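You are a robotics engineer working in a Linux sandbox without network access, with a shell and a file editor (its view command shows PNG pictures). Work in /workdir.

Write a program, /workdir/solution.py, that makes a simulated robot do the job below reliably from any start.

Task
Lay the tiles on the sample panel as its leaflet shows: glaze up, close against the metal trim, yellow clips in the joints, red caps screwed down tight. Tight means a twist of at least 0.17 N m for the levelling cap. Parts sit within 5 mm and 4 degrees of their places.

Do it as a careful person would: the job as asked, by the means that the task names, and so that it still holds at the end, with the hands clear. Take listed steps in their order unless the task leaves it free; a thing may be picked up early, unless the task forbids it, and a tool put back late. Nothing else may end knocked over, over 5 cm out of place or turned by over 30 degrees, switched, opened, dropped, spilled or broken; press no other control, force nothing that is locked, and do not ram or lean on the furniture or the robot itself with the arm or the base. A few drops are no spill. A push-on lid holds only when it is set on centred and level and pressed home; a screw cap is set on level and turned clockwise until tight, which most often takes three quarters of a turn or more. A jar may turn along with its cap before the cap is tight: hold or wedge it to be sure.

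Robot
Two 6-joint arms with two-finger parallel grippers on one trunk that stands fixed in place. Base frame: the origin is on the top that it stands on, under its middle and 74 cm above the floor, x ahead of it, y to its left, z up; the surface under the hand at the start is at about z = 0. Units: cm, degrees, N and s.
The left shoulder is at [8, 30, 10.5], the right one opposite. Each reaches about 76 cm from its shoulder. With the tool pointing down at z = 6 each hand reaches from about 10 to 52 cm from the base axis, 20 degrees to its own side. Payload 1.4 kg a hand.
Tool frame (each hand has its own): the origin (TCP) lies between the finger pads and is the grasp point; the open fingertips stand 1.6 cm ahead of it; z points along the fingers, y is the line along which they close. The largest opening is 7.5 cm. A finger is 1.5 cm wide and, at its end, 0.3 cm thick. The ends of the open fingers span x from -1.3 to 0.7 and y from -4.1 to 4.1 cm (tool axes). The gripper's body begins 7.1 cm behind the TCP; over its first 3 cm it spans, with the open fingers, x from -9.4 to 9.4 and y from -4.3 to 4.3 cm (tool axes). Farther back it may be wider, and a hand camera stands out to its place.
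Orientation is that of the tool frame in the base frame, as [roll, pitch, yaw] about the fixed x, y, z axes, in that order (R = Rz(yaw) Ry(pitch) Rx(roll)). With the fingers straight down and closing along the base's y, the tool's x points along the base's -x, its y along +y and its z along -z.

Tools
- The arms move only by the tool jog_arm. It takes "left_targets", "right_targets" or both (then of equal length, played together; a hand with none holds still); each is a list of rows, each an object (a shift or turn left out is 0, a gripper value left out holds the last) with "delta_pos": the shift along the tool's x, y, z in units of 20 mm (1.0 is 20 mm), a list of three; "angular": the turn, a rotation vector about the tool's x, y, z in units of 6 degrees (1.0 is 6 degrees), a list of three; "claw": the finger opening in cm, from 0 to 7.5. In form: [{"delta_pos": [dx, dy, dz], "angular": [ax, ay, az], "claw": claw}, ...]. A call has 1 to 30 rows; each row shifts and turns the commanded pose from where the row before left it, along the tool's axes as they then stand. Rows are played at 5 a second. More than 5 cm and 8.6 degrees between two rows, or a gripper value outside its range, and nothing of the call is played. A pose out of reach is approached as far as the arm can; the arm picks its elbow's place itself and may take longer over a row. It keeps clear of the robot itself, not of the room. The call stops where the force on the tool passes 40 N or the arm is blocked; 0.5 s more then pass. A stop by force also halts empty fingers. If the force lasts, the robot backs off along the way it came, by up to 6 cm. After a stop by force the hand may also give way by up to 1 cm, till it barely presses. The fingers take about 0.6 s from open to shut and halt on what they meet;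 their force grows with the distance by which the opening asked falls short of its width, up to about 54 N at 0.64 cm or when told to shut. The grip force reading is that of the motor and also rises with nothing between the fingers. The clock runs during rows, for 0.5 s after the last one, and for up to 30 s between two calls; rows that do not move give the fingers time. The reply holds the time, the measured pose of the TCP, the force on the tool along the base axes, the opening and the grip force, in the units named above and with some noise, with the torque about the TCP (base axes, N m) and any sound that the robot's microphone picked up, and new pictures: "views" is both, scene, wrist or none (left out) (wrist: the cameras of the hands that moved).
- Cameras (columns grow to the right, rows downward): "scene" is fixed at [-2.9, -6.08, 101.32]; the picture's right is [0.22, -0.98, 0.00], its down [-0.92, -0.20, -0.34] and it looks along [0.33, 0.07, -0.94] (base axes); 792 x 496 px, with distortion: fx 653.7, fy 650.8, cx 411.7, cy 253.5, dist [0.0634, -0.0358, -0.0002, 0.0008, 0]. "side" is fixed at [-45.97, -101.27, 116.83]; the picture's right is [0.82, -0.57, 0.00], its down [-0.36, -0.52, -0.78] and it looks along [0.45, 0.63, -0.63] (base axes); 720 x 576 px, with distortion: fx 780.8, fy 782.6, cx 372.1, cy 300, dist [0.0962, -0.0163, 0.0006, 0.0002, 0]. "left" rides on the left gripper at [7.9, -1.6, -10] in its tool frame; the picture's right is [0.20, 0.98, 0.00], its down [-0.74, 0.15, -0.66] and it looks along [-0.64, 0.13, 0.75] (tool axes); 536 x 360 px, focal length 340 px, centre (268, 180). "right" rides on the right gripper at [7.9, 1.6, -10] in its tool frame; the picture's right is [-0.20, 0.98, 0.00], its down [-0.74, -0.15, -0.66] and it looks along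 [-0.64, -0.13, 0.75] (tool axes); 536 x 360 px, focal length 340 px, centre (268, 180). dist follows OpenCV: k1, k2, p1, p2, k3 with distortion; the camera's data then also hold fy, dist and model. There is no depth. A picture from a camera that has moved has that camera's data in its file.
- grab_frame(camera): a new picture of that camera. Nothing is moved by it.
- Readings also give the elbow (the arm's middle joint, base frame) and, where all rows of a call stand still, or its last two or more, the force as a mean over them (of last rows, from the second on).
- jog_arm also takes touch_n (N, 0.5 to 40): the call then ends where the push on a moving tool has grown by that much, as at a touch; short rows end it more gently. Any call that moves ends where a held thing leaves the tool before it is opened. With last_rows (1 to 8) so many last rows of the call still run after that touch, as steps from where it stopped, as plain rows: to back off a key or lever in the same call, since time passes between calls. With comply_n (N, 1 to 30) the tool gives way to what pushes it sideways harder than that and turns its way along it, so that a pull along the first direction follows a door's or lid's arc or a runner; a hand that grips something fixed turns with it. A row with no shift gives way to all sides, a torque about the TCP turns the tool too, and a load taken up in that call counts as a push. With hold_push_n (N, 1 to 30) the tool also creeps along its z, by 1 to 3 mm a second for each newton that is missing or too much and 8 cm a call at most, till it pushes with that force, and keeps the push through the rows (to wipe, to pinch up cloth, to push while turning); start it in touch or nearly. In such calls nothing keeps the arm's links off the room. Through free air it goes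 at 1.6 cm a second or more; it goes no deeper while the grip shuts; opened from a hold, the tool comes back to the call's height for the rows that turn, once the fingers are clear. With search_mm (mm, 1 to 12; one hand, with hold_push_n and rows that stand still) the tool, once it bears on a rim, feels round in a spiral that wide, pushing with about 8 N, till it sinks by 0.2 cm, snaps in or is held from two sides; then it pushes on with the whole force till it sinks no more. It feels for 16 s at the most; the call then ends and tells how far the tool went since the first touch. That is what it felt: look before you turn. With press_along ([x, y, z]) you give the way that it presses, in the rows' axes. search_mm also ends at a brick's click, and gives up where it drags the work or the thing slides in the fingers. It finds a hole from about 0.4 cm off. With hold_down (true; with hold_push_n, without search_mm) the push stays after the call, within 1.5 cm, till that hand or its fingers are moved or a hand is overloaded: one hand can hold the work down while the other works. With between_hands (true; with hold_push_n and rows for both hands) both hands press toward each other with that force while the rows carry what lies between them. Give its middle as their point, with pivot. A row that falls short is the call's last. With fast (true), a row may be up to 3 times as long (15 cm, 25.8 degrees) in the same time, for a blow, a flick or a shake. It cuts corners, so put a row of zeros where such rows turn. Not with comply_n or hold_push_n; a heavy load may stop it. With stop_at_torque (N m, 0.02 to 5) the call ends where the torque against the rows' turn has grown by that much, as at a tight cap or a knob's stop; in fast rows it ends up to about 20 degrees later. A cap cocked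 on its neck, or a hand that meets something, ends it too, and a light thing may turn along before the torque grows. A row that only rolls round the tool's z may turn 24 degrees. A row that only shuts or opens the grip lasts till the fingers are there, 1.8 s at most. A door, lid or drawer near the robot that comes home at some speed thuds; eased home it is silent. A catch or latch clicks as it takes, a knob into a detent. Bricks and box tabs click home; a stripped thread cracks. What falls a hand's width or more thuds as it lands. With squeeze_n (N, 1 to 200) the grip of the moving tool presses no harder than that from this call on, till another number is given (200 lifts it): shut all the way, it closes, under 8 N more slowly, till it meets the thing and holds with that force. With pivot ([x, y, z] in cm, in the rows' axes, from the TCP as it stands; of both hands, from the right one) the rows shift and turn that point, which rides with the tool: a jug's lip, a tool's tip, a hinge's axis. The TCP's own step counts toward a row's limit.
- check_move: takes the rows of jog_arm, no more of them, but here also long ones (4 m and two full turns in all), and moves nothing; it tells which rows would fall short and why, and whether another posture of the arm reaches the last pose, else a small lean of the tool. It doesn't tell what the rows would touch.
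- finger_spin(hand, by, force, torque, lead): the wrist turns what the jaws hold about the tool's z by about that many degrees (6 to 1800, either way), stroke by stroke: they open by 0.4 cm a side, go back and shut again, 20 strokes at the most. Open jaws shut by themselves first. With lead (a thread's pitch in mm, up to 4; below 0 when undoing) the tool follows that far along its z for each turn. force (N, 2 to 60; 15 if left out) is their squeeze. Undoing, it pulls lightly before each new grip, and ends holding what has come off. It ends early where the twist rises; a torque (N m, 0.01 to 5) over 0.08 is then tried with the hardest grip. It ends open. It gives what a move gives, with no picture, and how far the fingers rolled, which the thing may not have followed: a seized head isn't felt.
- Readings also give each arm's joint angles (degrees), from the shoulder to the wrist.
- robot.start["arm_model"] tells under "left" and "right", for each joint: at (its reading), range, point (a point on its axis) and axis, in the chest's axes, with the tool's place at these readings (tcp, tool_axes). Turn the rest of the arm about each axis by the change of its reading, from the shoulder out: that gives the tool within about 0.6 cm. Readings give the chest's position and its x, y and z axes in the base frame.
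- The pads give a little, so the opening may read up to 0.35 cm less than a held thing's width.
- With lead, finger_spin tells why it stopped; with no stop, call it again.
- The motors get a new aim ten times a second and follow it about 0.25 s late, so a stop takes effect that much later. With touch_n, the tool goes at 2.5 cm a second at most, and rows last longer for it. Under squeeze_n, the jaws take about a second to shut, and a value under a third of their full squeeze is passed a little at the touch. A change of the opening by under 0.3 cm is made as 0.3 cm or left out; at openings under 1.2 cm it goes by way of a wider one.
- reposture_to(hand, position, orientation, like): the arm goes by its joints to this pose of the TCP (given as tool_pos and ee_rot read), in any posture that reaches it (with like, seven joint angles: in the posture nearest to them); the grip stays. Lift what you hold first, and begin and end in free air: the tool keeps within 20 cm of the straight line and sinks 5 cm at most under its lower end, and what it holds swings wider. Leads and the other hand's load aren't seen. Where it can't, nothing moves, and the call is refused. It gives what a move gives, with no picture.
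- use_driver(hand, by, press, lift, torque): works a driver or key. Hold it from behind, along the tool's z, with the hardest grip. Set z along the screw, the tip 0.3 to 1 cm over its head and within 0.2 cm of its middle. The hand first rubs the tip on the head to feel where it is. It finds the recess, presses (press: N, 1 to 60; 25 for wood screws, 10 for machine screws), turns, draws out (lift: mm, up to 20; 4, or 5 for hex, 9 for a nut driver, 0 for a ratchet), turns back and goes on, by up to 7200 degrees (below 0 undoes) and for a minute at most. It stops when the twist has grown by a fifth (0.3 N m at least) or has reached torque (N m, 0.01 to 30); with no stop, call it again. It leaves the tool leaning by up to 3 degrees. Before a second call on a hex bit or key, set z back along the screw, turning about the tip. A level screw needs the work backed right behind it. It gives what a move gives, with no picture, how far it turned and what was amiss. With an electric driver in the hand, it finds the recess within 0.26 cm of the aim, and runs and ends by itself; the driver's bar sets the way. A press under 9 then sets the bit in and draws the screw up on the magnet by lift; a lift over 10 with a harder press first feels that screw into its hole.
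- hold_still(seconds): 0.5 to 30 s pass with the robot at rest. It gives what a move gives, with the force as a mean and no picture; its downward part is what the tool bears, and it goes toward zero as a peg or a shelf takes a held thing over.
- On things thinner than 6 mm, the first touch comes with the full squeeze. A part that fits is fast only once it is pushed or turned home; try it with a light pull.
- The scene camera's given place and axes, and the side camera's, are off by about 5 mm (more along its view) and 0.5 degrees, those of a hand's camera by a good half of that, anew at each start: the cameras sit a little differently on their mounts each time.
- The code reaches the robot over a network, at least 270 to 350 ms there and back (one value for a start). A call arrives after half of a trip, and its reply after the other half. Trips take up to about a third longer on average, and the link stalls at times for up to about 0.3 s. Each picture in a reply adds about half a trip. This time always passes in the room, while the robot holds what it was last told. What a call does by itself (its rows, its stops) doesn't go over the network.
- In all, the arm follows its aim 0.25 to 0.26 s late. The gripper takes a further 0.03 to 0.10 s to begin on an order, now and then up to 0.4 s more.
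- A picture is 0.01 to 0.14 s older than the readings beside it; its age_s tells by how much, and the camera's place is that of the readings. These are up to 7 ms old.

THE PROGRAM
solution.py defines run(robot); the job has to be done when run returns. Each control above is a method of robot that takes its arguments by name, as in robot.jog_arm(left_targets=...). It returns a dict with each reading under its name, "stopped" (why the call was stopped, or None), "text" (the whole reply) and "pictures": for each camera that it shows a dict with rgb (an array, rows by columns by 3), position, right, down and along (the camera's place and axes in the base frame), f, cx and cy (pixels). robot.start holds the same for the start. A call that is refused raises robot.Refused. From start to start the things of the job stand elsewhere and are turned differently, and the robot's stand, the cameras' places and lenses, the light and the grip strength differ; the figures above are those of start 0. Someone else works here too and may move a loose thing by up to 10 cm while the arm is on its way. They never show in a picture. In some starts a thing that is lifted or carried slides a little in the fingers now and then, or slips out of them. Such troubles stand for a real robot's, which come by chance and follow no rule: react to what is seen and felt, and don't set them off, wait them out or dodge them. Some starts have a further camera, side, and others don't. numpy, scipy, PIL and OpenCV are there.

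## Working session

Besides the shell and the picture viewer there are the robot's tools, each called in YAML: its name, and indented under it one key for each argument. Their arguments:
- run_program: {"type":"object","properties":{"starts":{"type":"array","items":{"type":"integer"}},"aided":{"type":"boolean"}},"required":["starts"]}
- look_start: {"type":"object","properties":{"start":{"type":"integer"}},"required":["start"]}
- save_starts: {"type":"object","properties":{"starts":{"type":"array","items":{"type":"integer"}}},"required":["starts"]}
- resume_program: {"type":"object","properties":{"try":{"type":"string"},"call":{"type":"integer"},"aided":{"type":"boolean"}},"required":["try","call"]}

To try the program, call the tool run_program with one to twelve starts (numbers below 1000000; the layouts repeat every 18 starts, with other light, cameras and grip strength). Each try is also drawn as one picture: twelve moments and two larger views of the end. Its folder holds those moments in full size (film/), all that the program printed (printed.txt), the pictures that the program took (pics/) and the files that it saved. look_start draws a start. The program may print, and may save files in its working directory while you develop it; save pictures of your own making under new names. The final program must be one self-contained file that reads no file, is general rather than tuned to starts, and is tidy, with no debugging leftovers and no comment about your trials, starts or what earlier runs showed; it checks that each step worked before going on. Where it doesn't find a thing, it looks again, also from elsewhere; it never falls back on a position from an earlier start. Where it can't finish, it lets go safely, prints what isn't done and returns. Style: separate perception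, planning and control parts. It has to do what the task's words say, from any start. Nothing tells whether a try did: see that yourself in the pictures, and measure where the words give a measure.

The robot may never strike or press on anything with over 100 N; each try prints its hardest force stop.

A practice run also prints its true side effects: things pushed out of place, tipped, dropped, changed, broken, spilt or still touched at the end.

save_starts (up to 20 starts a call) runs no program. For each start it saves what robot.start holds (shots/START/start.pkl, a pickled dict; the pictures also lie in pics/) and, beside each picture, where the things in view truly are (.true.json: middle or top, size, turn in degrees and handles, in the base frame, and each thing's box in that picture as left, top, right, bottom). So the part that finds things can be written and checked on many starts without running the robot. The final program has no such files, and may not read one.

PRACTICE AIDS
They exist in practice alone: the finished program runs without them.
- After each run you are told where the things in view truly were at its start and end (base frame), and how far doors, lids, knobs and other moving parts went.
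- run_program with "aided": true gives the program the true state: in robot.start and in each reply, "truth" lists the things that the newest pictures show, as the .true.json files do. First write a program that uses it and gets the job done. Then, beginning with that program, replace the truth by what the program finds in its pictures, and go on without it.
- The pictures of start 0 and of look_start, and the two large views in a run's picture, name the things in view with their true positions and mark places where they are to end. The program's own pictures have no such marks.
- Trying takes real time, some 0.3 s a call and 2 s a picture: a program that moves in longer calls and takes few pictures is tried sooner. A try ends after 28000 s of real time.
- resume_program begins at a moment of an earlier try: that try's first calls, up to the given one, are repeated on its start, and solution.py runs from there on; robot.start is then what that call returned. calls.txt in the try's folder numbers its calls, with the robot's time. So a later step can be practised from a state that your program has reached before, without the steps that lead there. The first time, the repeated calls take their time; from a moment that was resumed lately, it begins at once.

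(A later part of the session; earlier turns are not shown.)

```bash
cd /workdir && cat src/70_job.py
```

```text
# ======================================================================================
# The job
# ======================================================================================

class Job:
    """Works through the leaflet, checking each step and trying it again after a setback."""

    ATTEMPTS = 8
    TIGHT, TIGHT_ENOUGH = 0.38, 0.27
    AROUND_CAP = 2 * NECK_RADIUS + 1.8

    def __init__(self, robot):
        self.link = Link(robot)
        self.bench = Bench(Calibration(robot.start))
        self.planner, self.eyes = Planner(self.bench), Eyes(self.link, self.bench)
        self.arms = {hand: Arm(self.link, hand, self.planner) for hand in HANDS}
        self.slots, self.upset = leaflet(), False

    # ---- The whole ----

    def work(self):
        self.persist(self.prepare)
        for count in range(len(self.slots)):
            self.persist(self.fill_all, self.slots[:count + 1])

    def persist(self, step, *arguments):
        for _ in range(self.ATTEMPTS):
            try:
                if self.upset:
                    self.recover()
                return step(*arguments)
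            except Setback as setback:
                print(f"Setback: {setback}.")
                self.upset = True
        raise Setback("a step fails again and again")

    def fill_all(self, slots):
        for slot in slots:
            if not slot.done:
                self.fill(slot)

    def fill(self, slot):
        set_down, finish = {"tile": (self.lay_tile, self.align_tile), "clip": (self.lay_clip, self.slide_clip),
                            "cap": (self.lay_cap, self.tighten)}[slot.kind.shape]
        arm = None if slot.part is not None else self.fetch(slot)
        if arm is not None:
            set_down(arm, slot)
        finish(slot)
        slot.done = True

    def recover(self):
        """Starts afresh from a look over the bench. Clips that no tile holds yet are checked again."""
        for arm in self.arms.values():
            self.free(arm)
        self.scan()
        if not any(self.bench.on_panel(part.middle) for part in self.bench.loose(GREEN) + self.bench.loose(WHITE)):
            for slot, cover in zip(self.slots, self.slots[2:]):
                slot.done &= slot.kind is not CLIP or cover.part is not None
        self.upset = False

    def free(self, arm):
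        """Gets a hand empty and clear of the work, whatever it was doing."""
        if arm.parked:
            return
        arm.relax()
        if arm.load is None and arm.opening > 1:
            arm.grip(min(arm.opening + 0.8, WIDEST))
        arm.rise(2.5)
        arm.command = arm.reading
        if arm.load is not None and arm.load.kind is not CLIP and arm.opening < 0.6:
            arm.let_go(sure=False)
        if arm.load is not None:
            with contextlib.suppress(Setback):
                self.eyes.look(arm)
            self.put_aside(arm, arm.hand)

    def leave(self):
        """Ends with both hands empty and away from the work."""
        for arm in self.arms.values():
            for _ in range(3):
                with contextlib.suppress(Setback):
                    self.free(arm)
                    arm.park()

    # ---- Looking ----

    def use(self, hand):
        """That hand's arm, with the other one out of its way."""
        for other in HANDS:
            if other != hand:
                self.arms[other].park()
        return self.arms[hand]

    def scan(self, anew=False):
        """Looks over the whole bench with both arms aside."""
        for arm in self.arms.values():
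            arm.park()
        view = self.eyes.scene(self.link.picture("scene"), self.arms.values())
        self.eyes.find_panel(view, anew)
        if anew:
            self.bench.board = self.bench.panel
        self.eyes.find_loose_parts(view)

    def prepare(self):
        """Finds the kit, and learns how each arm and its camera stand to the panel."""
        start = self.link.robot.start["pictures"]
        self.eyes.find_panel(self.eyes.scene(start["scene"], self.arms.values()), anew=True)
        self.bench.board = self.bench.panel
        for hand, arm in self.arms.items():
            self.eyes.learn_mount(arm, start[hand])
        self.scan(anew=True)
        for hand in ("right", "left"):
            self.calibrate(self.use(hand))

    def calibrate(self, arm):
        side, seen = SIDE[arm.hand], 0
        stations = [(-11, 5, -10, 15), (-9, 2, -70, 15), (-12, 8, 30, 0), (-13, 0, -35, 30), (-8, 9, 0, 15)]
        for x, y, heading, lean in stations:
            target = apply(self.bench.panel, (x, PANEL_MIDDLE[1] + side * y, RIB_TOP))
            options = self.planner.viewpoints(arm.hand, target, side * heading * DEG, lean * DEG, 9.0)
            if options:
                arm.go_to(options[0][1], claw=WIDEST if seen == 0 else 4.0 / seen)
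                seen += self.eyes.look(arm, learn_mount=True).shows_panel
            if seen == 3:
                return
        if seen == 0:
            raise Setback(f"the {arm.hand} hand does not see the panel")

    def views_of(self, point, distance):
        """Views of a point from near by, each from another side."""
        options = sorted(((cost + 0.04 * norm(point - arm.chain.base) + 0.5 * arm.parked, arm.hand, tool)
                          for arm in self.arms.values()
                          for cost, tool in self.planner.viewpoints(arm.hand, point, distance=distance)),
                         key=lambda option: option[0])
        while options:
            _, hand, tool = options[0]
            arm = self.use(hand)
            arm.go_to(tool, claw=WIDEST)
            view = self.eyes.look(arm)
            self.eyes.detect(view)
            yield view
            options = [option for option in options if norm(step_between(tool, option[2])[3:]) > 40 * DEG]

    def inspect(self, part):
        """Measures a part from near by, or strikes it off the list if it is not there."""
        for view in itertools.islice(self.views_of(part.middle, 7.5), 3):
            if part.sure or self.eyes.measure(view, part):
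                return
        self.bench.parts.remove(part)

    def survey(self, kind):
        """Measures the loose parts of a kind; tiles on their rack are measured as they are taken.
        While none is known, the hands' cameras search the bench."""
        for place in (None, *itertools.product((-30, -12), np.arange(-48, 20, 13))):
            if place is not None:
                for view in itertools.islice(self.views_of(apply(self.bench.board, (*place, RACK_TOP)), 13), 1):
                    for pose in itertools.islice(self.eyes.sightings(view, kind), 2):
                        self.bench.note(kind, pose, False)
            while doubtful := [part for part in self.bench.loose(kind) if not (part.sure or self.bench.on_rack(part))]:
                self.inspect(doubtful[0])
            if self.bench.loose(kind):
                return
        raise Setback(f"no loose {kind.name} is found")

    # ---- Fetching a part ----

    def fetch(self, slot):
        """Takes a part for the slot into a hand that can lay it, and gives that arm; gives None if
        a part lies there already."""
        waiting = [slot] + [other for other in self.slots if other.kind is slot.kind and other.part is None and other is not slot]
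        for _ in range(4):
            self.survey(slot.kind)
            for part in self.bench.loose(slot.kind):
                if self.planner.nearly_laid(slot, part):
                    slot.take_in(part)
                    return None
            part, hand, grip, relative = self.planner.choose(waiting)
            if hand is not None:
                return self.take(self.use(hand), part, grip, relative)
            self.make_reachable(part, self.planner.helper(slot))
        raise Setback(f"no {slot.kind.name} can be brought to its place")

    def make_reachable(self, part, helper):
        """Stands a part up or hands it over by way of the bench, or else clears the room around it."""
        neighbours = sorted((other for other in self.bench.parts if other.loose and norm(other.middle - part.middle) < 9),
                            key=lambda other: norm(other.middle - part.middle))
        for other in neighbours:
            if not other.sure:
                return self.inspect(other)
        for other in neighbours:
            detour = self.planner.detour(other, helper)
            if detour is not None:
                return self.put_aside(self.take(self.use(detour[0]), other, *detour[1:]), helper)
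        raise Setback(f"a {part.kind.name} lies where no hand can take it")

    def take(self, arm, part, grip, relative):
        """Measures a part from above, grips it and lifts it. A tile that the fingertips hold too
        high or too low is gripped once more."""
        part.grips_tried.append((arm.hand, grip))
        arm.go_to(backed(part.pose @ relative, Planner.HOVER), claw=grip.opening)
        for _ in range(3):
            if not self.eyes.measure(self.eyes.look(arm), part):
                part.sure = False
                raise Setback(f"the {part.kind.name} is not where it was")
            tool = part.pose @ relative
            hover = backed(tool, Planner.HOVER)
            if norm(step_between(arm.tool, hover)[:3]) < 1.5:
                break
            arm.go_to(hover)
        arm.glide(hover, backed(tool, 1.2))
        arm.correct()
        self.close_on(arm, part, grip, tool)
        if part.kind.shape == "tile":
            self.eyes.look(arm)
            too_high = fingertip_level(inv(arm.in_hand)) - fingertip_level(grip.pose)
            if abs(too_high) > 0.25:
                arm.let_go(sure=True)
                arm.grip(grip.opening)
                tool = shifted(tool, -np.clip(too_high, -0.6, 0.5) * EZ)
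                self.close_on(arm, part, grip, tool)
        away = -0.5 * self.bench.panel[:3, 0] * (part.kind is CLIP and self.bench.on_panel(part.middle))
        arm.glide(shifted(tool, away), shifted(tool, away + (2.2 if part.kind.shape == "tile" else 1.5) * EZ), speed=0.6)
        self.eyes.look(arm)
        return arm

    def close_on(self, arm, part, grip, tool):
        arm.glide(tool, speed=0.6)
        arm.settle(tool, 0.12, tries=1)
        arm.grip(0.0)
        if not grip.width - 0.5 < arm.opening < grip.width + 0.4:
            part.sure = False
            arm.grip(grip.opening)
            raise Setback(f"the fingers miss the {part.kind.name}")
        arm.load, arm.in_hand, arm.taken_at, part.held = part, inv(grip.pose), tool, True

    def put_aside(self, arm, helper):
        """Sets the held part down upright in a free place, or else back where it was."""
        part, opening = arm.load, min(arm.opening + 1.5, WIDEST)
        pose = self.planner.aside(arm.hand, part, inv(arm.in_hand), opening, helper)
        tool = arm.taken_at if pose is None else pose @ inv(arm.in_hand)
        arm.go_to(shifted(tool, 2 * EZ))
        arm.glide(shifted(tool, 0.7 * EZ))
        arm.correct()
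        arm.glide(shifted(tool, -0.2 * EZ), speed=0.3, wait=1)
        arm.relax()
        arm.let_go(sure=False)
        arm.grip(opening)
        arm.rise(3.0)

    def bring(self, arm, slot, offset):
        """Carries the held part to an offset from where it is to be set down, and measures there
        how it is held. Gives the pose to set it down in, in the panel's frame."""
        pose = None
        for arrived in (False, True, True, True):
            obstacles = Obstacles(self.bench, slot.beneath())
            option = self.planner.lay(arm.hand, slot, inv(arm.in_hand), arm.opening, obstacles, 0.1, pose)
            if option is None:
                raise Setback(f"the {slot.kind.name} cannot be laid as it is held")
            pose, local = option[1], inv(self.bench.panel) @ option[1]
            off = step_between(self.bench.panel @ shifted(local, offset), arm.load.pose)
            if arrived and norm(off[:3]) < 1.0 and norm(off[3:]) < 6 * DEG:
                return local
            arm.go_to(self.holding(arm, shifted(local, offset)))
            self.eyes.look(arm)
        raise Setback(f"the {slot.kind.name} does not come to its place")

    def holding(self, arm, local):
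        """The tool's pose that gives the held part this pose in the panel's frame."""
        return self.bench.panel @ local @ inv(arm.in_hand)

    def release(self, arm, slot, level, opening):
        """Lets go of a part that stands level in its slot, or short of it."""
        slot.take_in(arm.load)
        arm.let_go(sure=True)
        slot.part.pose = flat_pose(np.r_[slot.part.pose[:2, 3], level], yaw_of(slot.part.pose))
        arm.grip(opening)

    def confirm(self, slot):
        """Looks at a laid part from other sides, after it did not show as expected."""
        within = 0.7, 0.7, 0.85 * (slot.kind is CAP)
        for view in itertools.islice(self.views_of(slot.part.middle, 7.5), 3):
            if self.eyes.locate(view, slot.part, within)[:2].max() < 0.1:
                return
        raise self.vacate(slot, "is not seen where it was laid")

    def vacate(self, slot, fault):
        """Counts the slot's part as loose again, and gives the setback to raise."""
        slot.part.sure = False
        slot.clear()
        return Setback(f"the {slot} {fault}")

    # ---- Tiles ----

    def lay_tile(self, arm, slot):
        """Moves the tile to the left just above the ribs, which it might catch on, until it meets the
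        trim or its neighbour. Sets it down there, a finger's room short of its place."""
        local, left = self.bring(arm, slot, np.array([0, -Planner.TILE_ASIDE, 2.0])), self.bench.panel[:3, 1]

        def at(aside, height):
            return self.holding(arm, shifted(local, (0, aside, height)))

        def lower(aside, height):
            arm.glide(at(aside, height), speed=0.4, wait=1)
            if (arm.tool @ arm.in_hand)[2, 3] > RIB_TOP + max(height, 0.1) + 0.45:
                raise Setback(f"the {slot} does not go down")

        arm.correct()
        lower(-Planner.TILE_ASIDE, 0.4)
        arm.settle(at(-Planner.TILE_ASIDE, 0.4), 0.12, tries=2)
        contact = (TRIM_GAP, JOINT)[slot.column] + 0.08
        arm.feel(at(contact, 0.4), left)
        pose = arm.tool @ arm.in_hand
        unseen = contact - (pose - self.bench.panel @ local)[:3, 3] @ left
        arm.in_hand = inv(arm.tool) @ shifted(pose, unseen * left)
        arm.glide(at(0, 0.4), speed=0.4)
        arm.settle(at(0, 0.4), 0.12, tries=2)
        lower(0, -0.1)
        arm.relax()
        self.release(arm, slot, RIB_TOP, TILE[0] + 0.7)
        arm.rise(1.8)

    def align_tile(self, slot):
        for _ in range(2):
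            self.push_home(slot, 0)
            self.push_home(slot, 1)
            shift, turn = self.bench.offset(slot, slot.part)
            if shift[0] > -0.25 and abs(turn) < 1.5 * DEG:
                return
        if shift[0] < -0.45 or abs(turn) > 3 * DEG:
            raise Setback(f"the {slot} lies askew")

    def push_home(self, slot, axis):
        """Pushes a tile or clip with shut fingers towards the far trim (axis 0) or the left trim
        (axis 1), until a look across that axis shows it at its place."""
        part, within = slot.part, ((0.6, 0.3 * (slot.kind is CLIP), 0), (0.25, 1.2, 0))[axis]
        leads = (0.0, 0.7) if part.kind is CLIP else (0.35, (1.4, 1.7)[axis])
        extra, expected = 0.35 * (part.kind is CLIP or (slot.row, slot.column)[axis] == 0), None
        confirmed = False
        for tolerance in np.linspace((0.12, 0.22)[axis], 0.4, 6):
            arm, direction, touching, _ = self.plan_push(slot, axis, self.arms.values())
            self.use(arm.hand).go_to(shifted(touching, 2.5 * EZ - 0.6 * direction), claw=0.0)
            confirmed = self.eyes.locate(self.eyes.look(arm), part, within)[axis] > 0.08 and not confirmed
            if confirmed:
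                self.confirm(slot)
                continue
            if part.kind is CLIP and abs(self.bench.offset(slot, part)[0][1]) > 0.3:
                raise self.vacate(slot, "stands beside its lane")
            _, direction, touching, gap = self.plan_push(slot, axis, [arm])
            if gap < tolerance:
                return
            extra += 0.0 if expected is None else np.clip(gap - expected, 0, 0.3)
            arm.correct()
            arm.glide(shifted(touching, 1.2 * EZ - 0.6 * direction), shifted(touching, -0.6 * direction), speed=0.7)
            arm.correct()
            expected = arm.advance(shifted(touching, (gap + extra) * direction), direction, *leads)
            part.pose = shifted(part.pose, min(-self.bench.offset(slot, part)[0][axis], gap + extra - expected) * direction)
            arm.rise(2.0, -0.5 * direction)
        raise self.vacate(slot, "does not come to its place")

    def plan_push(self, slot, axis, arms):
        """The arm and direction of a push, the tool's pose at first touch, and the way to go from there.
        A tile that lies askew is pushed nearer to the end that lags."""
        part, panel = slot.part, self.bench.panel
        shift, turn = self.bench.offset(slot, part)
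        gap, aside = -shift[axis], 0.0
        if part.kind.shape == "tile" and axis == 0 and abs(turn) > 0.8 * DEG:
            aside = np.clip(21 * turn / max(gap, 0.01), -5.5, 5.5)
        size = STEM if part.kind is CLIP else TILE
        contact = part.pose[:3, 3] + panel[:3, :3] @ rotation(turn * EZ) @ (aside * EY - np.eye(3)[axis] * size / 2)
        gap += aside * turn
        for arm in sorted(arms, key=lambda arm: arm.parked):
            tool = self.planner.pusher(arm.hand, part, contact, panel[:3, axis], max(0.0, gap), arm.tool)
            if tool is not None:
                return arm, panel[:3, axis], tool, gap
        raise Setback(f"the {slot} cannot be reached for a push")

    # ---- Clips ----

    def lay_clip(self, arm, slot):
        """Sets the clip down with one side of its foot on the rib beside its lane, so that the other
        side drops into the lane. Takes it again, moves it over until that side meets the opposite rib,
        and lets it fall flat."""
        local = shifted(self.bring(arm, slot, np.array([0, 0.3, 1.6])), (0, 0.3, RIB_TOP - SLAB_TOP + 0.1))
        across, tool = self.bench.panel[:3, 1], self.holding(arm, local)
        arm.correct()
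        arm.glide(tool, speed=0.4)
        arm.settle(tool, 0.12, tries=1)
        self.release(arm, slot, SLAB_TOP, 0.9)
        slot.part.pose = self.bench.panel @ make_pose((local[0, 3], *slot.pose[1:3, 3]))
        arm.grip(0.0)
        arm.glide(shifted(tool, -0.85 * across), shifted(tool, -0.45 * across), speed=0.25)
        arm.grip(1.4)
        arm.rise(3.2)

    def slide_clip(self, slot):
        self.push_home(slot, 0)

    # ---- Caps ----

    def lay_cap(self, arm, slot):
        """Lowers the cap over the stem, circling a little if it catches, until it rests on the thread."""
        local = self.bring(arm, slot, (STEM_TOP - TILE_TOP + 0.9) * EZ)
        local[:2, 3] = (local + inv(self.bench.panel) @ slot.under.part.pose)[:2, 3] / 2

        def at(level):
            return self.holding(arm, shifted(local, (level - TILE_TOP) * EZ))

        arm.correct()
        arm.glide(at(STEM_TOP + 0.4), speed=0.5)
        arm.settle(at(STEM_TOP + 0.4))
        for level in np.linspace(STEM_TOP, THREAD_START - 0.3, 4)[1:]:
            for radius in (0.0, 0.3, 0.6):
                circle = [shifted(at(level), offset) for offset in ring(radius, 0, 6) if radius]
                arm.glide(*circle, at(level), speed=0.35, wait=1)
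                if (arm.tool @ arm.in_hand)[2, 3] < max(level, THREAD_START) + 0.4:
                    break
            else:
                raise Setback("the cap does not go over the stem")
        arm.relax()
        self.release(arm, slot, THREAD_START, self.AROUND_CAP)

    def check_cap(self, arm, slot):
        """The level of a cap's underside, by a look at it."""
        if self.eyes.locate(self.eyes.look(arm), slot.part, (0.25, 0.25, 0.85)).max() > 0.3:
            tool = arm.tool
            self.confirm(slot)
            self.use(arm.hand).go_to(tool, claw=self.AROUND_CAP)
        if norm(self.bench.offset(slot, slot.part)[0][:2]) > 0.8:
            raise self.vacate(slot, "stands beside its stem")
        return slot.part.pose[2, 3]

    def tighten(self, slot):
        """Screws the cap down stroke by stroke until the twist shows that it is tight."""
        hand, lean, headings = self.planner.strokes(slot, self.AROUND_CAP)
        arm = self.use(hand)
        arm.go_to(screwing(slot.part.pose[:3, 3], slot.part.pose[2, 3] + 0.3, headings[0], lean), claw=self.AROUND_CAP)
        level = np.clip(self.check_cap(arm, slot), TILE_TOP, THREAD_START)
        screw = Screwing(arm, slot.part.pose[:3, 3], level, lean, headings, self.bench.panel[:3, 0])
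        peak, strained = 0.0, 0
        while peak < (self.TIGHT if strained < 3 else self.TIGHT_ENOUGH):
            if screw.turned > 4.5 * 360 * DEG:
                raise Setback(f"the {slot} does not become tight")
            screw.take_hold(self.AROUND_CAP)
            if screw.stroke():
                peak = max(peak, screw.strain(self.TIGHT))
                strained += peak > 0.15
            arm.grip(self.AROUND_CAP)
            slot.part.pose[2, 3] = screw.level
        if self.check_cap(arm, slot) > TILE_TOP + 0.45:
            raise Setback(f"the {slot} binds above the tiles")
        arm.rise(2.0)


def run(robot):
    job = Job(robot)
    try:
        job.work()
    except Setback as setback:
        print(f"Giving up: {setback}.")
    job.leave()
    undone = [str(slot) for slot in job.slots if not slot.done]
    print("Not done: " + "; ".join(undone) + "." if undone else "All tiles, clips and caps are in place.")
```

```bash
cd /workdir && cat src/50_planning.py
```

```text
# ======================================================================================
# Planning
# ======================================================================================

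def tool_pose(tip, heading, lean=0.0):
    """The tool with its fingertips at a point, its camera looking along the heading, and its
    fingers leaning that way from straight down."""
    turn = rotation(heading * EZ) @ rotation(-lean * EY) @ np.diag([-1.0, 1, -1])
    return make_pose(tip - FINGERTIP * turn[:, 2], turn)


def screwing(place, level, heading, lean):
    """The tool at the neck of a cap whose underside is at this level."""
    return tool_pose(np.r_[place[:2], level + NECK_START + 0.1 + BLADE * np.sin(lean)], heading, lean)


def fingertip_level(tool):
    return apply(tool, np.array([(-BLADE, 0, FINGERTIP), (BLADE, 0, FINGERTIP)]))[:, 2].min()


def backed(tool, distance):
    return shifted(tool, -distance * tool[:3, 2])


def wire(corners, spacing):
    """Points along the edges of a box, or of a piece given as two sections of four corners."""
    pairs = [(i, i + 4) for i in range(4)] + [(i + k, (i + 1) % 4 + k) for i in range(4) for k in (0, 4)]
    return np.vstack([corners] + [along(corners[i], corners[j], int(norm(corners[i] - corners[j]) / spacing))[0]
                                  for i, j in pairs])


def box_wire(low, high, spacing):
    return wire(box(low, high)[[0, 1, 3, 2, 4, 5, 7, 6]], spacing)


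def distance_to(points, corners):
    """The least distance from any of the points to a line through the corners."""
    gaps = []
    for first, second in zip(corners, corners[1:]):
        share = np.clip((points - first) @ (second - first) / norm(second - first) ** 2, 0, 1)
        gaps.append(norm(points - first - np.outer(share, second - first), axis=1).min())
    return min(gaps)


@functools.lru_cache(maxsize=None)
def gripper_points(opening):
    fingers = [wire(piece, 0.5 if piece[:, 2].max() > -2 else 1.0) for piece in finger_pieces(opening)]
    points = np.vstack(fingers + [box_wire(*PALM, 1.5), box_wire(*CAMERA_BODY, 1.8)])
    return np.unique(points.round(2), axis=0)


def part_points(kind):
    return kind.corners if kind is CAP else np.vstack([box_wire(*size, 0.6) for size in kind.boxes])


class Obstacles:
    """Upright prisms, each a rectangle grown by a radius. Fingertips may come close to the
    top of those that parts lie on."""

    TALL, NEAR, POST = 99.0, 0.3, 3.8

    def __init__(self, bench, but=()):
        self.rows = []
        self.add_box(bench.board, (-200, -200, 0), (200, 200, 0), self.NEAR)
        for size in (BOARD, *RAILS):
            self.add_box(bench.board, *size, self.NEAR)
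        self.add_box(bench.panel, PANEL_LOW, np.r_[PANEL_HIGH[:2], RIB_TOP], self.NEAR)
        for trim in TRIMS:
            self.add_box(bench.panel, *trim, self.NEAR)
        for start, top in ((3.3, 1.5), (4.4, 4), (6.2, 8), (8.8, 13), (11.8, 26)):
            self.add_box(bench.board, (start, -60, 0), (40, 30, top))
        self.add_post((0, 0), 5.0, 3.0)
        self.add_post((0, 0), self.POST, self.TALL)
        for chain in bench.calibration.chains.values():
            self.add_box(make_pose(chain.base * (1, 1, 0)), (-6, -11, 0), (4.5, 11, 2.2))
        for part in bench.parts:
            if part.held or part in but:
                continue
            if part.kind.shape != "tile" and not part.sure:
                self.add_post(part.middle, 2.8, part.pose[2, 3] + 4.6)
            elif part.kind is CAP and tilt_of(part.pose) < 35 * DEG:
                for radius, height in ((SKIRT_RADIUS, 1.0), (NECK_RADIUS + 0.1, CAP_HEIGHT)):
                    self.add_post(apply(part.pose, 0.8 * height * EZ), radius, apply(part.pose, ring(radius, height))[:, 2].max())
            else:
                for size in part.kind.boxes:
                    self.add_box(part.pose, *size, self.NEAR * (part.kind.shape == "tile"))
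        self.rows = np.array(self.rows, np.float32)

    def add_post(self, centre, radius, top):
        self.rows.append((centre[0], centre[1], 1, 0, 0, 0, radius, top, 0))

    def add_box(self, pose, low, high, allowance=0.0):
        corners = apply(pose, box(low, high))
        centre, size, angle = cv2.minAreaRect(corners[:, :2].astype(np.float32))
        self.rows.append((*centre, np.cos(angle * DEG), np.sin(angle * DEG), size[0] / 2, size[1] / 2, 0,
                          corners[:, 2].max(), allowance))

    def gaps(self, points):
        """How far each point is beside each prism, and how far above it."""
        x, y, cosine, sine, half_x, half_y, radius, top, _ = self.rows.T
        points = points.astype(np.float32)
        dx, dy = points[:, :1] - x, points[:, 1:2] - y
        beside = np.hypot(np.maximum(np.abs(dx * cosine + dy * sine) - half_x, 0),
                          np.maximum(np.abs(dy * cosine - dx * sine) - half_y, 0)) - radius
        return beside, points[:, 2:] - top

    def clearance(self, points):
        beside, above = self.gaps(points)
        return np.maximum(np.where(beside > 0, beside, -9), above + self.rows[:, 8]).min()

    def lift(self, points, side, height):
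        """How much higher the points must be to pass with these margins over all that is not tall."""
        beside, above = self.gaps(points)
        return max(0.0, ((height - above) * (beside < side) * (self.rows[:, 7] < self.TALL)).max())


class Grip:
    """A way to hold a part: the tool's pose in the part's frame, and the part's width between the pads.
    A steep grip takes a part that lies on its side."""

    def __init__(self, height, heading, lean, width, cost=0.0, offset=0.0):
        self.steep = abs(lean) > 45
        self.pose = tool_pose((0, offset, height + BLADE * abs(np.sin(lean * DEG)) * (not self.steep)), heading * DEG, lean * DEG)
        self.pose = backed(self.pose, -0.2 * self.steep * (1 + width))
        self.width, self.cost = width, cost + (lean / 14) ** 2
        self.opening = min(width + (2.8 if width < 2 else 2.2), WIDEST)


STEM_SIDES, STEEP = ((90, STEM[0], 0), (0, STEM[1], 5)), (60, 75, 88, -60, -75, -88)
GRIPS = {"tile": [Grip(0.22 + 0.005 * abs(lean), 90, lean, TILE[0]) for lean in (0, 8, 16, 24, 32, -12)],
         "clip": [Grip(2.0, heading, lean, width, cost) for lean in (0, 10, 20, 30, -12, -24) for heading, width, cost in STEM_SIDES],
         "cap": [Grip(1.6, 0, lean, 2 * NECK_RADIUS) for lean in (0, 12, 24, -15)]}
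SPARE_GRIPS = {"tile": [Grip(0.3, 90, lean, TILE[0], 9 + abs(offset), offset) for lean in (0, 20) for offset in (0, 2, -2, 3.5, -3.5)],
               "clip": [Grip(2.1, heading, lean, width, cost) for lean in STEEP for heading, width, cost in STEM_SIDES],
               "cap": [Grip(2.2, 0, lean, 2 * NECK_RADIUS) for lean in STEEP]}
SYMMETRIES = {shape: [flat_pose((0, 0, 0), yaw * DEG) for yaw in range(0, 360, step)]
              for shape, step in (("tile", 180), ("clip", 180), ("cap", 20))}
SKEWS = {"tile": [[(0, 0, 0)]],
         "clip": [[(0, 0, 0)], list(itertools.product((0, -15, 15), (0,), (0, -18, 18))),
                  list(itertools.product((0, -25, 25), (0,), (0, -30, 30)))],
         "cap": [[(0, 0, 0)], [(-15, 0, 0), (15, 0, 0)]]}


class Planner:
    """Chooses hands, grips, viewpoints and paths."""

    CLEAR, HOVER, UNREACHABLE = 0.3, 3.5, 30.0
    TILE_ASIDE = 1.4
    PARKED = np.array([62, -10, 102, 74, 90, 0]) * DEG

    def __init__(self, bench):
        self.bench, self.calibration, self.chains = bench, bench.calibration, bench.calibration.chains
        self.other_arm = {hand: self.skeleton(other, self.parked(other)) for hand, other in zip(HANDS, HANDS[::-1])}

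    def parked(self, hand):
        return self.PARKED * (SIDE[hand] * np.sign(self.chains[hand].axes[0, 2]), 1, 1, 1, 1, 1)

    def posture(self, hand, tool, seed=None):
        """The joint readings for a true pose of the tool, or None if it is beyond the joints' limits."""
        chain = self.chains[hand]
        if seed is None and (norm(tool[:2, 3] - chain.base[:2]) > 68 or abs(chain.seed(tool)[5]) > 135 * DEG):
            return None
        angles = self.calibration.angles_for(hand, tool, seed)
        return angles if angles is not None and chain.slack(angles) >= 0 else None

    def skeleton(self, hand, angles):
        """An arm's foot, shoulder, elbow and wrist joints."""
        joints = self.chains[hand].forward(angles)[1]
        return np.vstack([joints[0] * (1, 1, 0), joints[1:]])

    def rooms(self, hand, angles, points):
        """The room between points of the tool and the arm's own column, between the arm and
        the other one, which is parked, and between its links and the post."""
        points, own = apply(self.chains[hand].forward(angles)[0], points), self.skeleton(hand, angles)
        links = np.linspace(own[2:-1], own[3:], 6).reshape(-1, 3)
        return np.array([distance_to(points, own[:3]) - 5.3,
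                         min(distance_to(points, self.other_arm[hand]) - 7.0, distance_to(links, self.other_arm[hand]) - 11.5),
                         norm(links[:, :2], axis=1).min() - Obstacles.POST - 4.0])

    def strain(self, hand, angles):
        """A cost that grows near the joints' limits and with the wrist turned far."""
        return max(0.0, 1 - self.chains[hand].slack(angles) / (12 * DEG)) ** 2 * 2 + 0.15 * angles[5] ** 2

    def reach_cost(self, hand, tools, opening, obstacles, clear=CLEAR):
        """What it costs to pass through these tool poses; None if one is out of reach or not clear."""
        angles, cost = None, 0.0
        for tool in tools:
            angles = self.posture(hand, tool, angles)
            if angles is None or self.rooms(hand, angles, gripper_points(round(opening, 1))).min() < 0:
                return None
            cost = max(cost, self.strain(hand, angles))
        clearance = min(obstacles.clearance(apply(tool, gripper_points(round(opening, 1)))) for tool in tools)
        return cost + 3 * max(0.0, 0.45 - clearance) if clearance >= clear else None

    def take(self, hand, part, grip, obstacles):
        """The cost of taking a part with this grip, and the tool's pose in the part's frame. A light
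        part may be taken askew, since the pads turn it square as they shut."""
        options = []
        for skews in SKEWS[part.kind.shape]:
            for symmetry, skew in itertools.product(SYMMETRIES[part.kind.shape], skews):
                relative = symmetry @ grip.pose @ turn_about(0.7 * EZ, rotation(np.array(skew) * DEG))
                tool = part.pose @ relative
                if tool[2, 2] < -0.7:
                    cost = self.reach_cost(hand, (tool, backed(tool, self.HOVER)), grip.opening, obstacles)
                    if cost is not None:
                        options.append((cost + (norm(skew) / 14) ** 2 + 3 * part.grips_tried.count((hand, grip)), relative))
            if options or grip.width == STEM[1]:
                break
        return min(options, key=lambda option: option[0], default=None)

    def nearly_laid(self, slot, part):
        """Whether a loose part lies so that it need only be pushed home or screwed down. A tile
        that would have to cross a rib is rather taken again, as long as a finger fits behind it."""
        shift, yaw = self.bench.offset(slot, part)
        low, high, turn, tilt = {"tile": ((-3.5, -0.35 if shift[0] < -1.0 else -2.5, -0.2), (0.5, 0.5, 0.2), 8, 2),
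                                 "clip": ((-5, -0.2, -0.1), (0.5, 0.2, 0.1), 5, 3),
                                 "cap": ((-0.7, -0.7, -0.4), (0.7, 0.7, 1.3), 180, 12)}[slot.kind.shape]
        return (shift > low).all() and (shift < high).all() and abs(yaw) < turn * DEG and tilt_of(part.pose) < tilt * DEG

    def lay(self, hand, slot, grip_pose, width, obstacles, clear=CLEAR, near=None):
        """The cost of laying a part that is held so, and the pose in which it is set down; if a
        pose is given, one that is turned little from it."""
        shape, options = slot.kind.shape, []
        ways = {"tile": ((0, 0.4, 0.25), (0, -self.TILE_ASIDE, 0.25), (0, -self.TILE_ASIDE, 2.0)),
                "clip": ((0, 0, 0), (0, 0, 2.0)), "cap": ((0, 0, 0), (0, 0, 3.7))}[shape]
        for short in {"tile": (1.2, 1.6, 2.0), "clip": (2.6,), "cap": (0.0,)}[shape]:
            for symmetry in SYMMETRIES[shape]:
                pose = self.bench.panel @ shifted(slot.pose, -short * EX) @ symmetry
                tools = [shifted(pose @ grip_pose, self.bench.panel[:3, :3] @ shift) for shift in ways]
                cost = self.reach_cost(hand, tools, width + 0.7, obstacles, clear)
                if cost is not None:
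                    options.append((cost + short + (0 if near is None else 9 * norm(step_between(near, pose)[3:])), pose))
            if options:
                break
        return min(options, key=lambda option: option[0], default=None)

    def takes(self, part, grips):
        obstacles = Obstacles(self.bench, [part])
        options = {(hand, grip): self.take(hand, part, grip, obstacles) for hand in HANDS for grip in grips}
        return {key: option for key, option in options.items() if option is not None}

    def lays(self, slot, but):
        obstacles = Obstacles(self.bench, but + slot.beneath())
        options = {(hand, grip): self.lay(hand, slot, grip.pose, grip.width, obstacles)
                   for hand in HANDS for grip in GRIPS[slot.kind.shape]}
        return {key: option for key, option in options.items() if option is not None}

    def route(self, takes, lays):
        """The cheapest (cost, hand, grip, tool's pose at the part) that serves both to take and to lay."""
        options = [(cost + lays[hand, grip][0] + grip.cost, hand, grip, relative)
                   for (hand, grip), (cost, relative) in takes.items() if (hand, grip) in lays]
        return min(options, key=lambda option: option[0], default=(self.UNREACHABLE, None, None, None))

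    def choose(self, slots):
        """The part for the first of these slots, so that the others can be served too, and its route.
        A part that lies on the panel or on another tile goes first."""
        parts = self.bench.loose(slots[0].kind)
        takes = [self.takes(part, GRIPS[part.kind.shape]) for part in parts]
        routes = [[self.route(take, lays) for take in takes] for lays in (self.lays(slot, parts) for slot in slots[:len(parts)])]
        urgent = [self.bench.on_panel(part.middle, 2) or part.pose[2, 3] > RACK_TOP + 0.4 and part.kind.shape == "tile" for part in parts]
        order = min(itertools.permutations(range(len(parts)), len(routes)),
                    key=lambda order: (not urgent[order[0]], sum(row[i][0] for row, i in zip(routes, order)) + 0.05 * routes[0][order[0]][0]))
        return (parts[order[0]], *routes[0][order[0]][1:])

    def spots(self, part, helper):
        """Free, level places for a part, the handiest for that hand first."""
        bench, base = self.bench, self.chains[helper].base
        others = [apply(other.pose, footprint(other.kind)) for other in bench.parts if other is not part and not other.held]
        others = np.vstack(others + [apply(bench.panel, box_wire(PANEL_LOW, PANEL_HIGH, 1))])[:, :2]
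        under = footprint(part.kind) + 0.8 * np.sign(footprint(part.kind))
        spots = [bench.board @ make_pose((x, y, RACK_TOP)) for x in RACK_PLACES for y in RACKS if part.kind.shape == "tile"]
        for x, y in itertools.product(np.arange(-36.8, -22, 1.5), np.arange(-50, 20, 2.5)):
            pose = bench.board @ make_pose((x, y, 0))
            heights = bench.heights(apply(pose, under), part)
            if np.ptp(heights) < 0.05 and heights[0] < BOARD_TOP + 0.05:
                spots.append(shifted(pose, heights[0] * EZ))
        gaps = [norm(apply(pose, footprint(part.kind))[:, None, :2] - others, axis=2).min() for pose in spots]
        costs = [abs(norm((pose[:3, 3] - base)[:2]) - 30) + 3 * max(0.0, 4.5 - gap) + 0.15 * norm(pose[:3, 3] - part.middle)
                 + 2 * max(0.0, 17 - norm(pose[:2, 3])) for pose, gap in zip(spots, gaps)]
        return [spots[i] for i in np.argsort(costs) if gaps[i] > 2.2]

    def aside(self, hand, part, grip_pose, opening, helper):
        """A pose to put a part down in, from which the helper can take it again; None if there is none.
        A part in a steep grip may be let go at a slant from which it falls on its feet."""
        obstacles, kind = Obstacles(self.bench, [part]), part.kind
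        lean = -np.arcsin(np.clip(grip_pose[2, 0], -1, 1))
        slants = [0.0] if abs(lean) < 40 * DEG else np.sign(lean) * np.array([15, 25, 38]) * DEG
        yaws = np.arange(0, 360, 180 if kind.shape == "tile" else 30) * DEG
        for spot in self.spots(part, helper)[:40]:
            options = []
            for yaw, slant in itertools.product(yaws, slants):
                upright = spot @ flat_pose((0, 0, 0), yaw)
                pose = resting_pose(kind, upright[:3, :3] @ rotation(slant * grip_pose[:3, 1]), spot[:3, 3], spot[2, 3])
                tool = pose @ grip_pose
                cost = self.reach_cost(hand, (tool, shifted(tool, 2 * EZ)), opening, obstacles)
                again = cost is not None and self.take(helper, Part(kind, upright), GRIPS[kind.shape][0], obstacles)
                if again:
                    options.append((cost + again[0] + 3 * abs(slant), pose))
            if options:
                return min(options, key=lambda option: option[0])[1]
        return None

    def helper(self, slot):
        """The hand that lays a part in the slot most easily."""
        lays = self.lays(slot, self.bench.loose(slot.kind))
        if not lays:
            raise Setback(f"no hand reaches the place of the {slot}")
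        return min(lays, key=lambda key: lays[key][0] + key[1].cost)[0]

    def detour(self, part, helper):
        """The hand, grip and tool's pose with which a part can be moved to a better place, or None."""
        takes = self.takes(part, GRIPS[part.kind.shape] + SPARE_GRIPS[part.kind.shape])
        for hand, grip in sorted(takes, key=lambda key: takes[key][0] + 0.2 * key[1].cost)[:6]:
            if self.aside(hand, part, grip.pose, grip.width + 1.2, helper) is not None:
                return hand, grip, takes[hand, grip][1]
        return None

    def strokes(self, slot, opening):
        """The hand and the lean with which a cap is best screwed down, and the headings of a stroke."""
        obstacles, options = Obstacles(self.bench, [slot.part] + slot.beneath()), []
        for hand, lean in itertools.product(HANDS, np.array([0, 10, 20, 30]) * DEG):
            run = []
            for heading in np.arange(200, -201, -10) * DEG:
                tools = [screwing(slot.part.pose[:3, 3], level, heading, lean) for level in (THREAD_START + 0.3, TILE_TOP)]
                run = run + [heading] if self.reach_cost(hand, tools, opening, obstacles) is not None else []
                if len(run) > 5:
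                    options.append((2 * lean - min(len(run), 19) * 10 * DEG + 0.01 * abs(np.mean(run[-19:])), hand, lean, run[-19:]))
        if not options:
            raise Setback(f"the {slot} cannot be reached for turning")
        return min(options, key=lambda option: option[0])[1:]

    def viewpoints(self, hand, target, heading=None, lean=15 * DEG, distance=7.5, opening=WIDEST):
        """Tool poses from which the hand's camera sees a point, with their costs, the best first."""
        obstacles, options = Obstacles(self.bench), []
        for own_heading, own_lean in itertools.product(np.arange(-180, 180, 15) * DEG, np.array([-15, 0, 15, 30]) * DEG):
            tool = tool_pose(np.zeros(3), own_heading, own_lean)
            tool[:3, 3] = target - tool[:3, :3] @ (-1.5, 0, distance)
            angles = self.posture(hand, tool)
            body = gripper_points(opening)
            if angles is not None and min(obstacles.clearance(apply(tool, body)), *self.rooms(hand, angles, body)) > 1.0:
                aside = 0 if heading is None else 2 * (1 - np.cos(own_heading - heading))
                options.append((self.strain(hand, angles) + 2 * aside + 3 * (own_lean - lean) ** 2, tool))
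        return sorted(options, key=lambda option: option[0])

    def pusher(self, hand, part, contact, direction, travel, near):
        """The pose, near a given one, in which the shut fingers touch a part to push it.
        For a clip the fingertips lead, so that they meet its stem low down and do not tip it."""
        obstacles, options = Obstacles(self.bench, [part]), []
        slant, height, thickness = (20 * DEG, 0.85, 0.3) if part.kind is CLIP else (0.0, 0.2, 0.38)
        for turn, lean in itertools.product((90, -90), (0, 8, 16, 24, 32, -12)):
            heading = np.arctan2(direction[1], direction[0]) + turn * DEG
            tip = contact + (height + BLADE * abs(np.sin(lean * DEG))) * EZ - thickness * direction
            tool = turn_about(tip, rotation(slant * np.cross(direction, EZ))) @ tool_pose(tip, heading, lean * DEG)
            tools = [shifted(tool, shift) for shift in (2.5 * EZ - 0.6 * direction, -0.6 * direction, (travel - 0.4) * direction)]
            cost = self.reach_cost(hand, tools, 0.0, obstacles)
            if cost is not None:
                options.append((cost + (lean / 20) ** 2 + norm(step_between(near, tool)[3:]), tool))
        return min(options, key=lambda option: option[0])[1] if options else None

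    def path(self, hand, start, goal, body):
        """Three runs of postures: up from the start, across above all things and round what is tall,
        and down to the goal. A long way also clears parts that may have been moved. body holds the
        points of the gripper and its load in the tool's frame."""
        chain, obstacles = self.chains[hand], Obstacles(self.bench)
        way = step_between(chain.forward(start)[0], chain.forward(goal)[0])
        count = 2 + int(max(norm(way[:3]) / 1.2, np.abs(goal - start).max() / (4 * DEG)))
        line = start + np.linspace(0, 1, count)[:, None] * (goal - start)
        slope = 0.5 * np.maximum(np.abs(np.subtract.outer(np.arange(count), np.arange(count))) - 1, 0)
        pillars = np.array([chain.base, self.other_arm[hand][0], np.zeros(3)])
        floor = BOARD_TOP + STEM[2] + 1.0 if norm(way[:2]) > 9 else 0.0

        def moved(angles, height, *outwards):
            pose = chain.forward(angles)[0]
            shift = height * EZ + sum(by * unit((pose[:3, 3] - pillar) * (1, 1, 0)) for by, pillar in zip(outwards, pillars))
            return chain.nearest(shifted(pose, shift), angles) if norm(shift) > 0.01 else angles

        def needs_at(angles):
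            points, rooms = apply(self.calibration.tool(hand, angles), body), self.rooms(hand, angles, body)
            rooms[2] = min(rooms[2], norm(points[:, :2], axis=1).min() - Obstacles.POST - 0.5)
            return np.r_[max(obstacles.lift(points, 1.2, 1.5), floor - points[:, 2].min()), 0.5 - rooms]

        across, detours = line, np.zeros((count, 4))
        for attempt in range(7):
            needs = np.array([needs_at(angles) for angles in across])
            needs[[0, -1], 1:] = 0
            if needs.max() < 0.25 + 0.15 * attempt:
                break
            detours = (np.maximum(needs, 0) + detours - slope[:, :, None]).max(1)
            detours[[0, -1], 1:] = 0
            across = [moved(angles, *detour) for angles, detour in zip(line, detours)]
        else:
            raise Setback("no clear path is found")
        up, down = ([moved(end, height) for height in np.linspace(0, top, 2 + int(top))] if top > 0.05 else []
                    for end, top in ((start, detours[0, 0]), (goal, detours[-1, 0])))
        return up, across, down[::-1]
```

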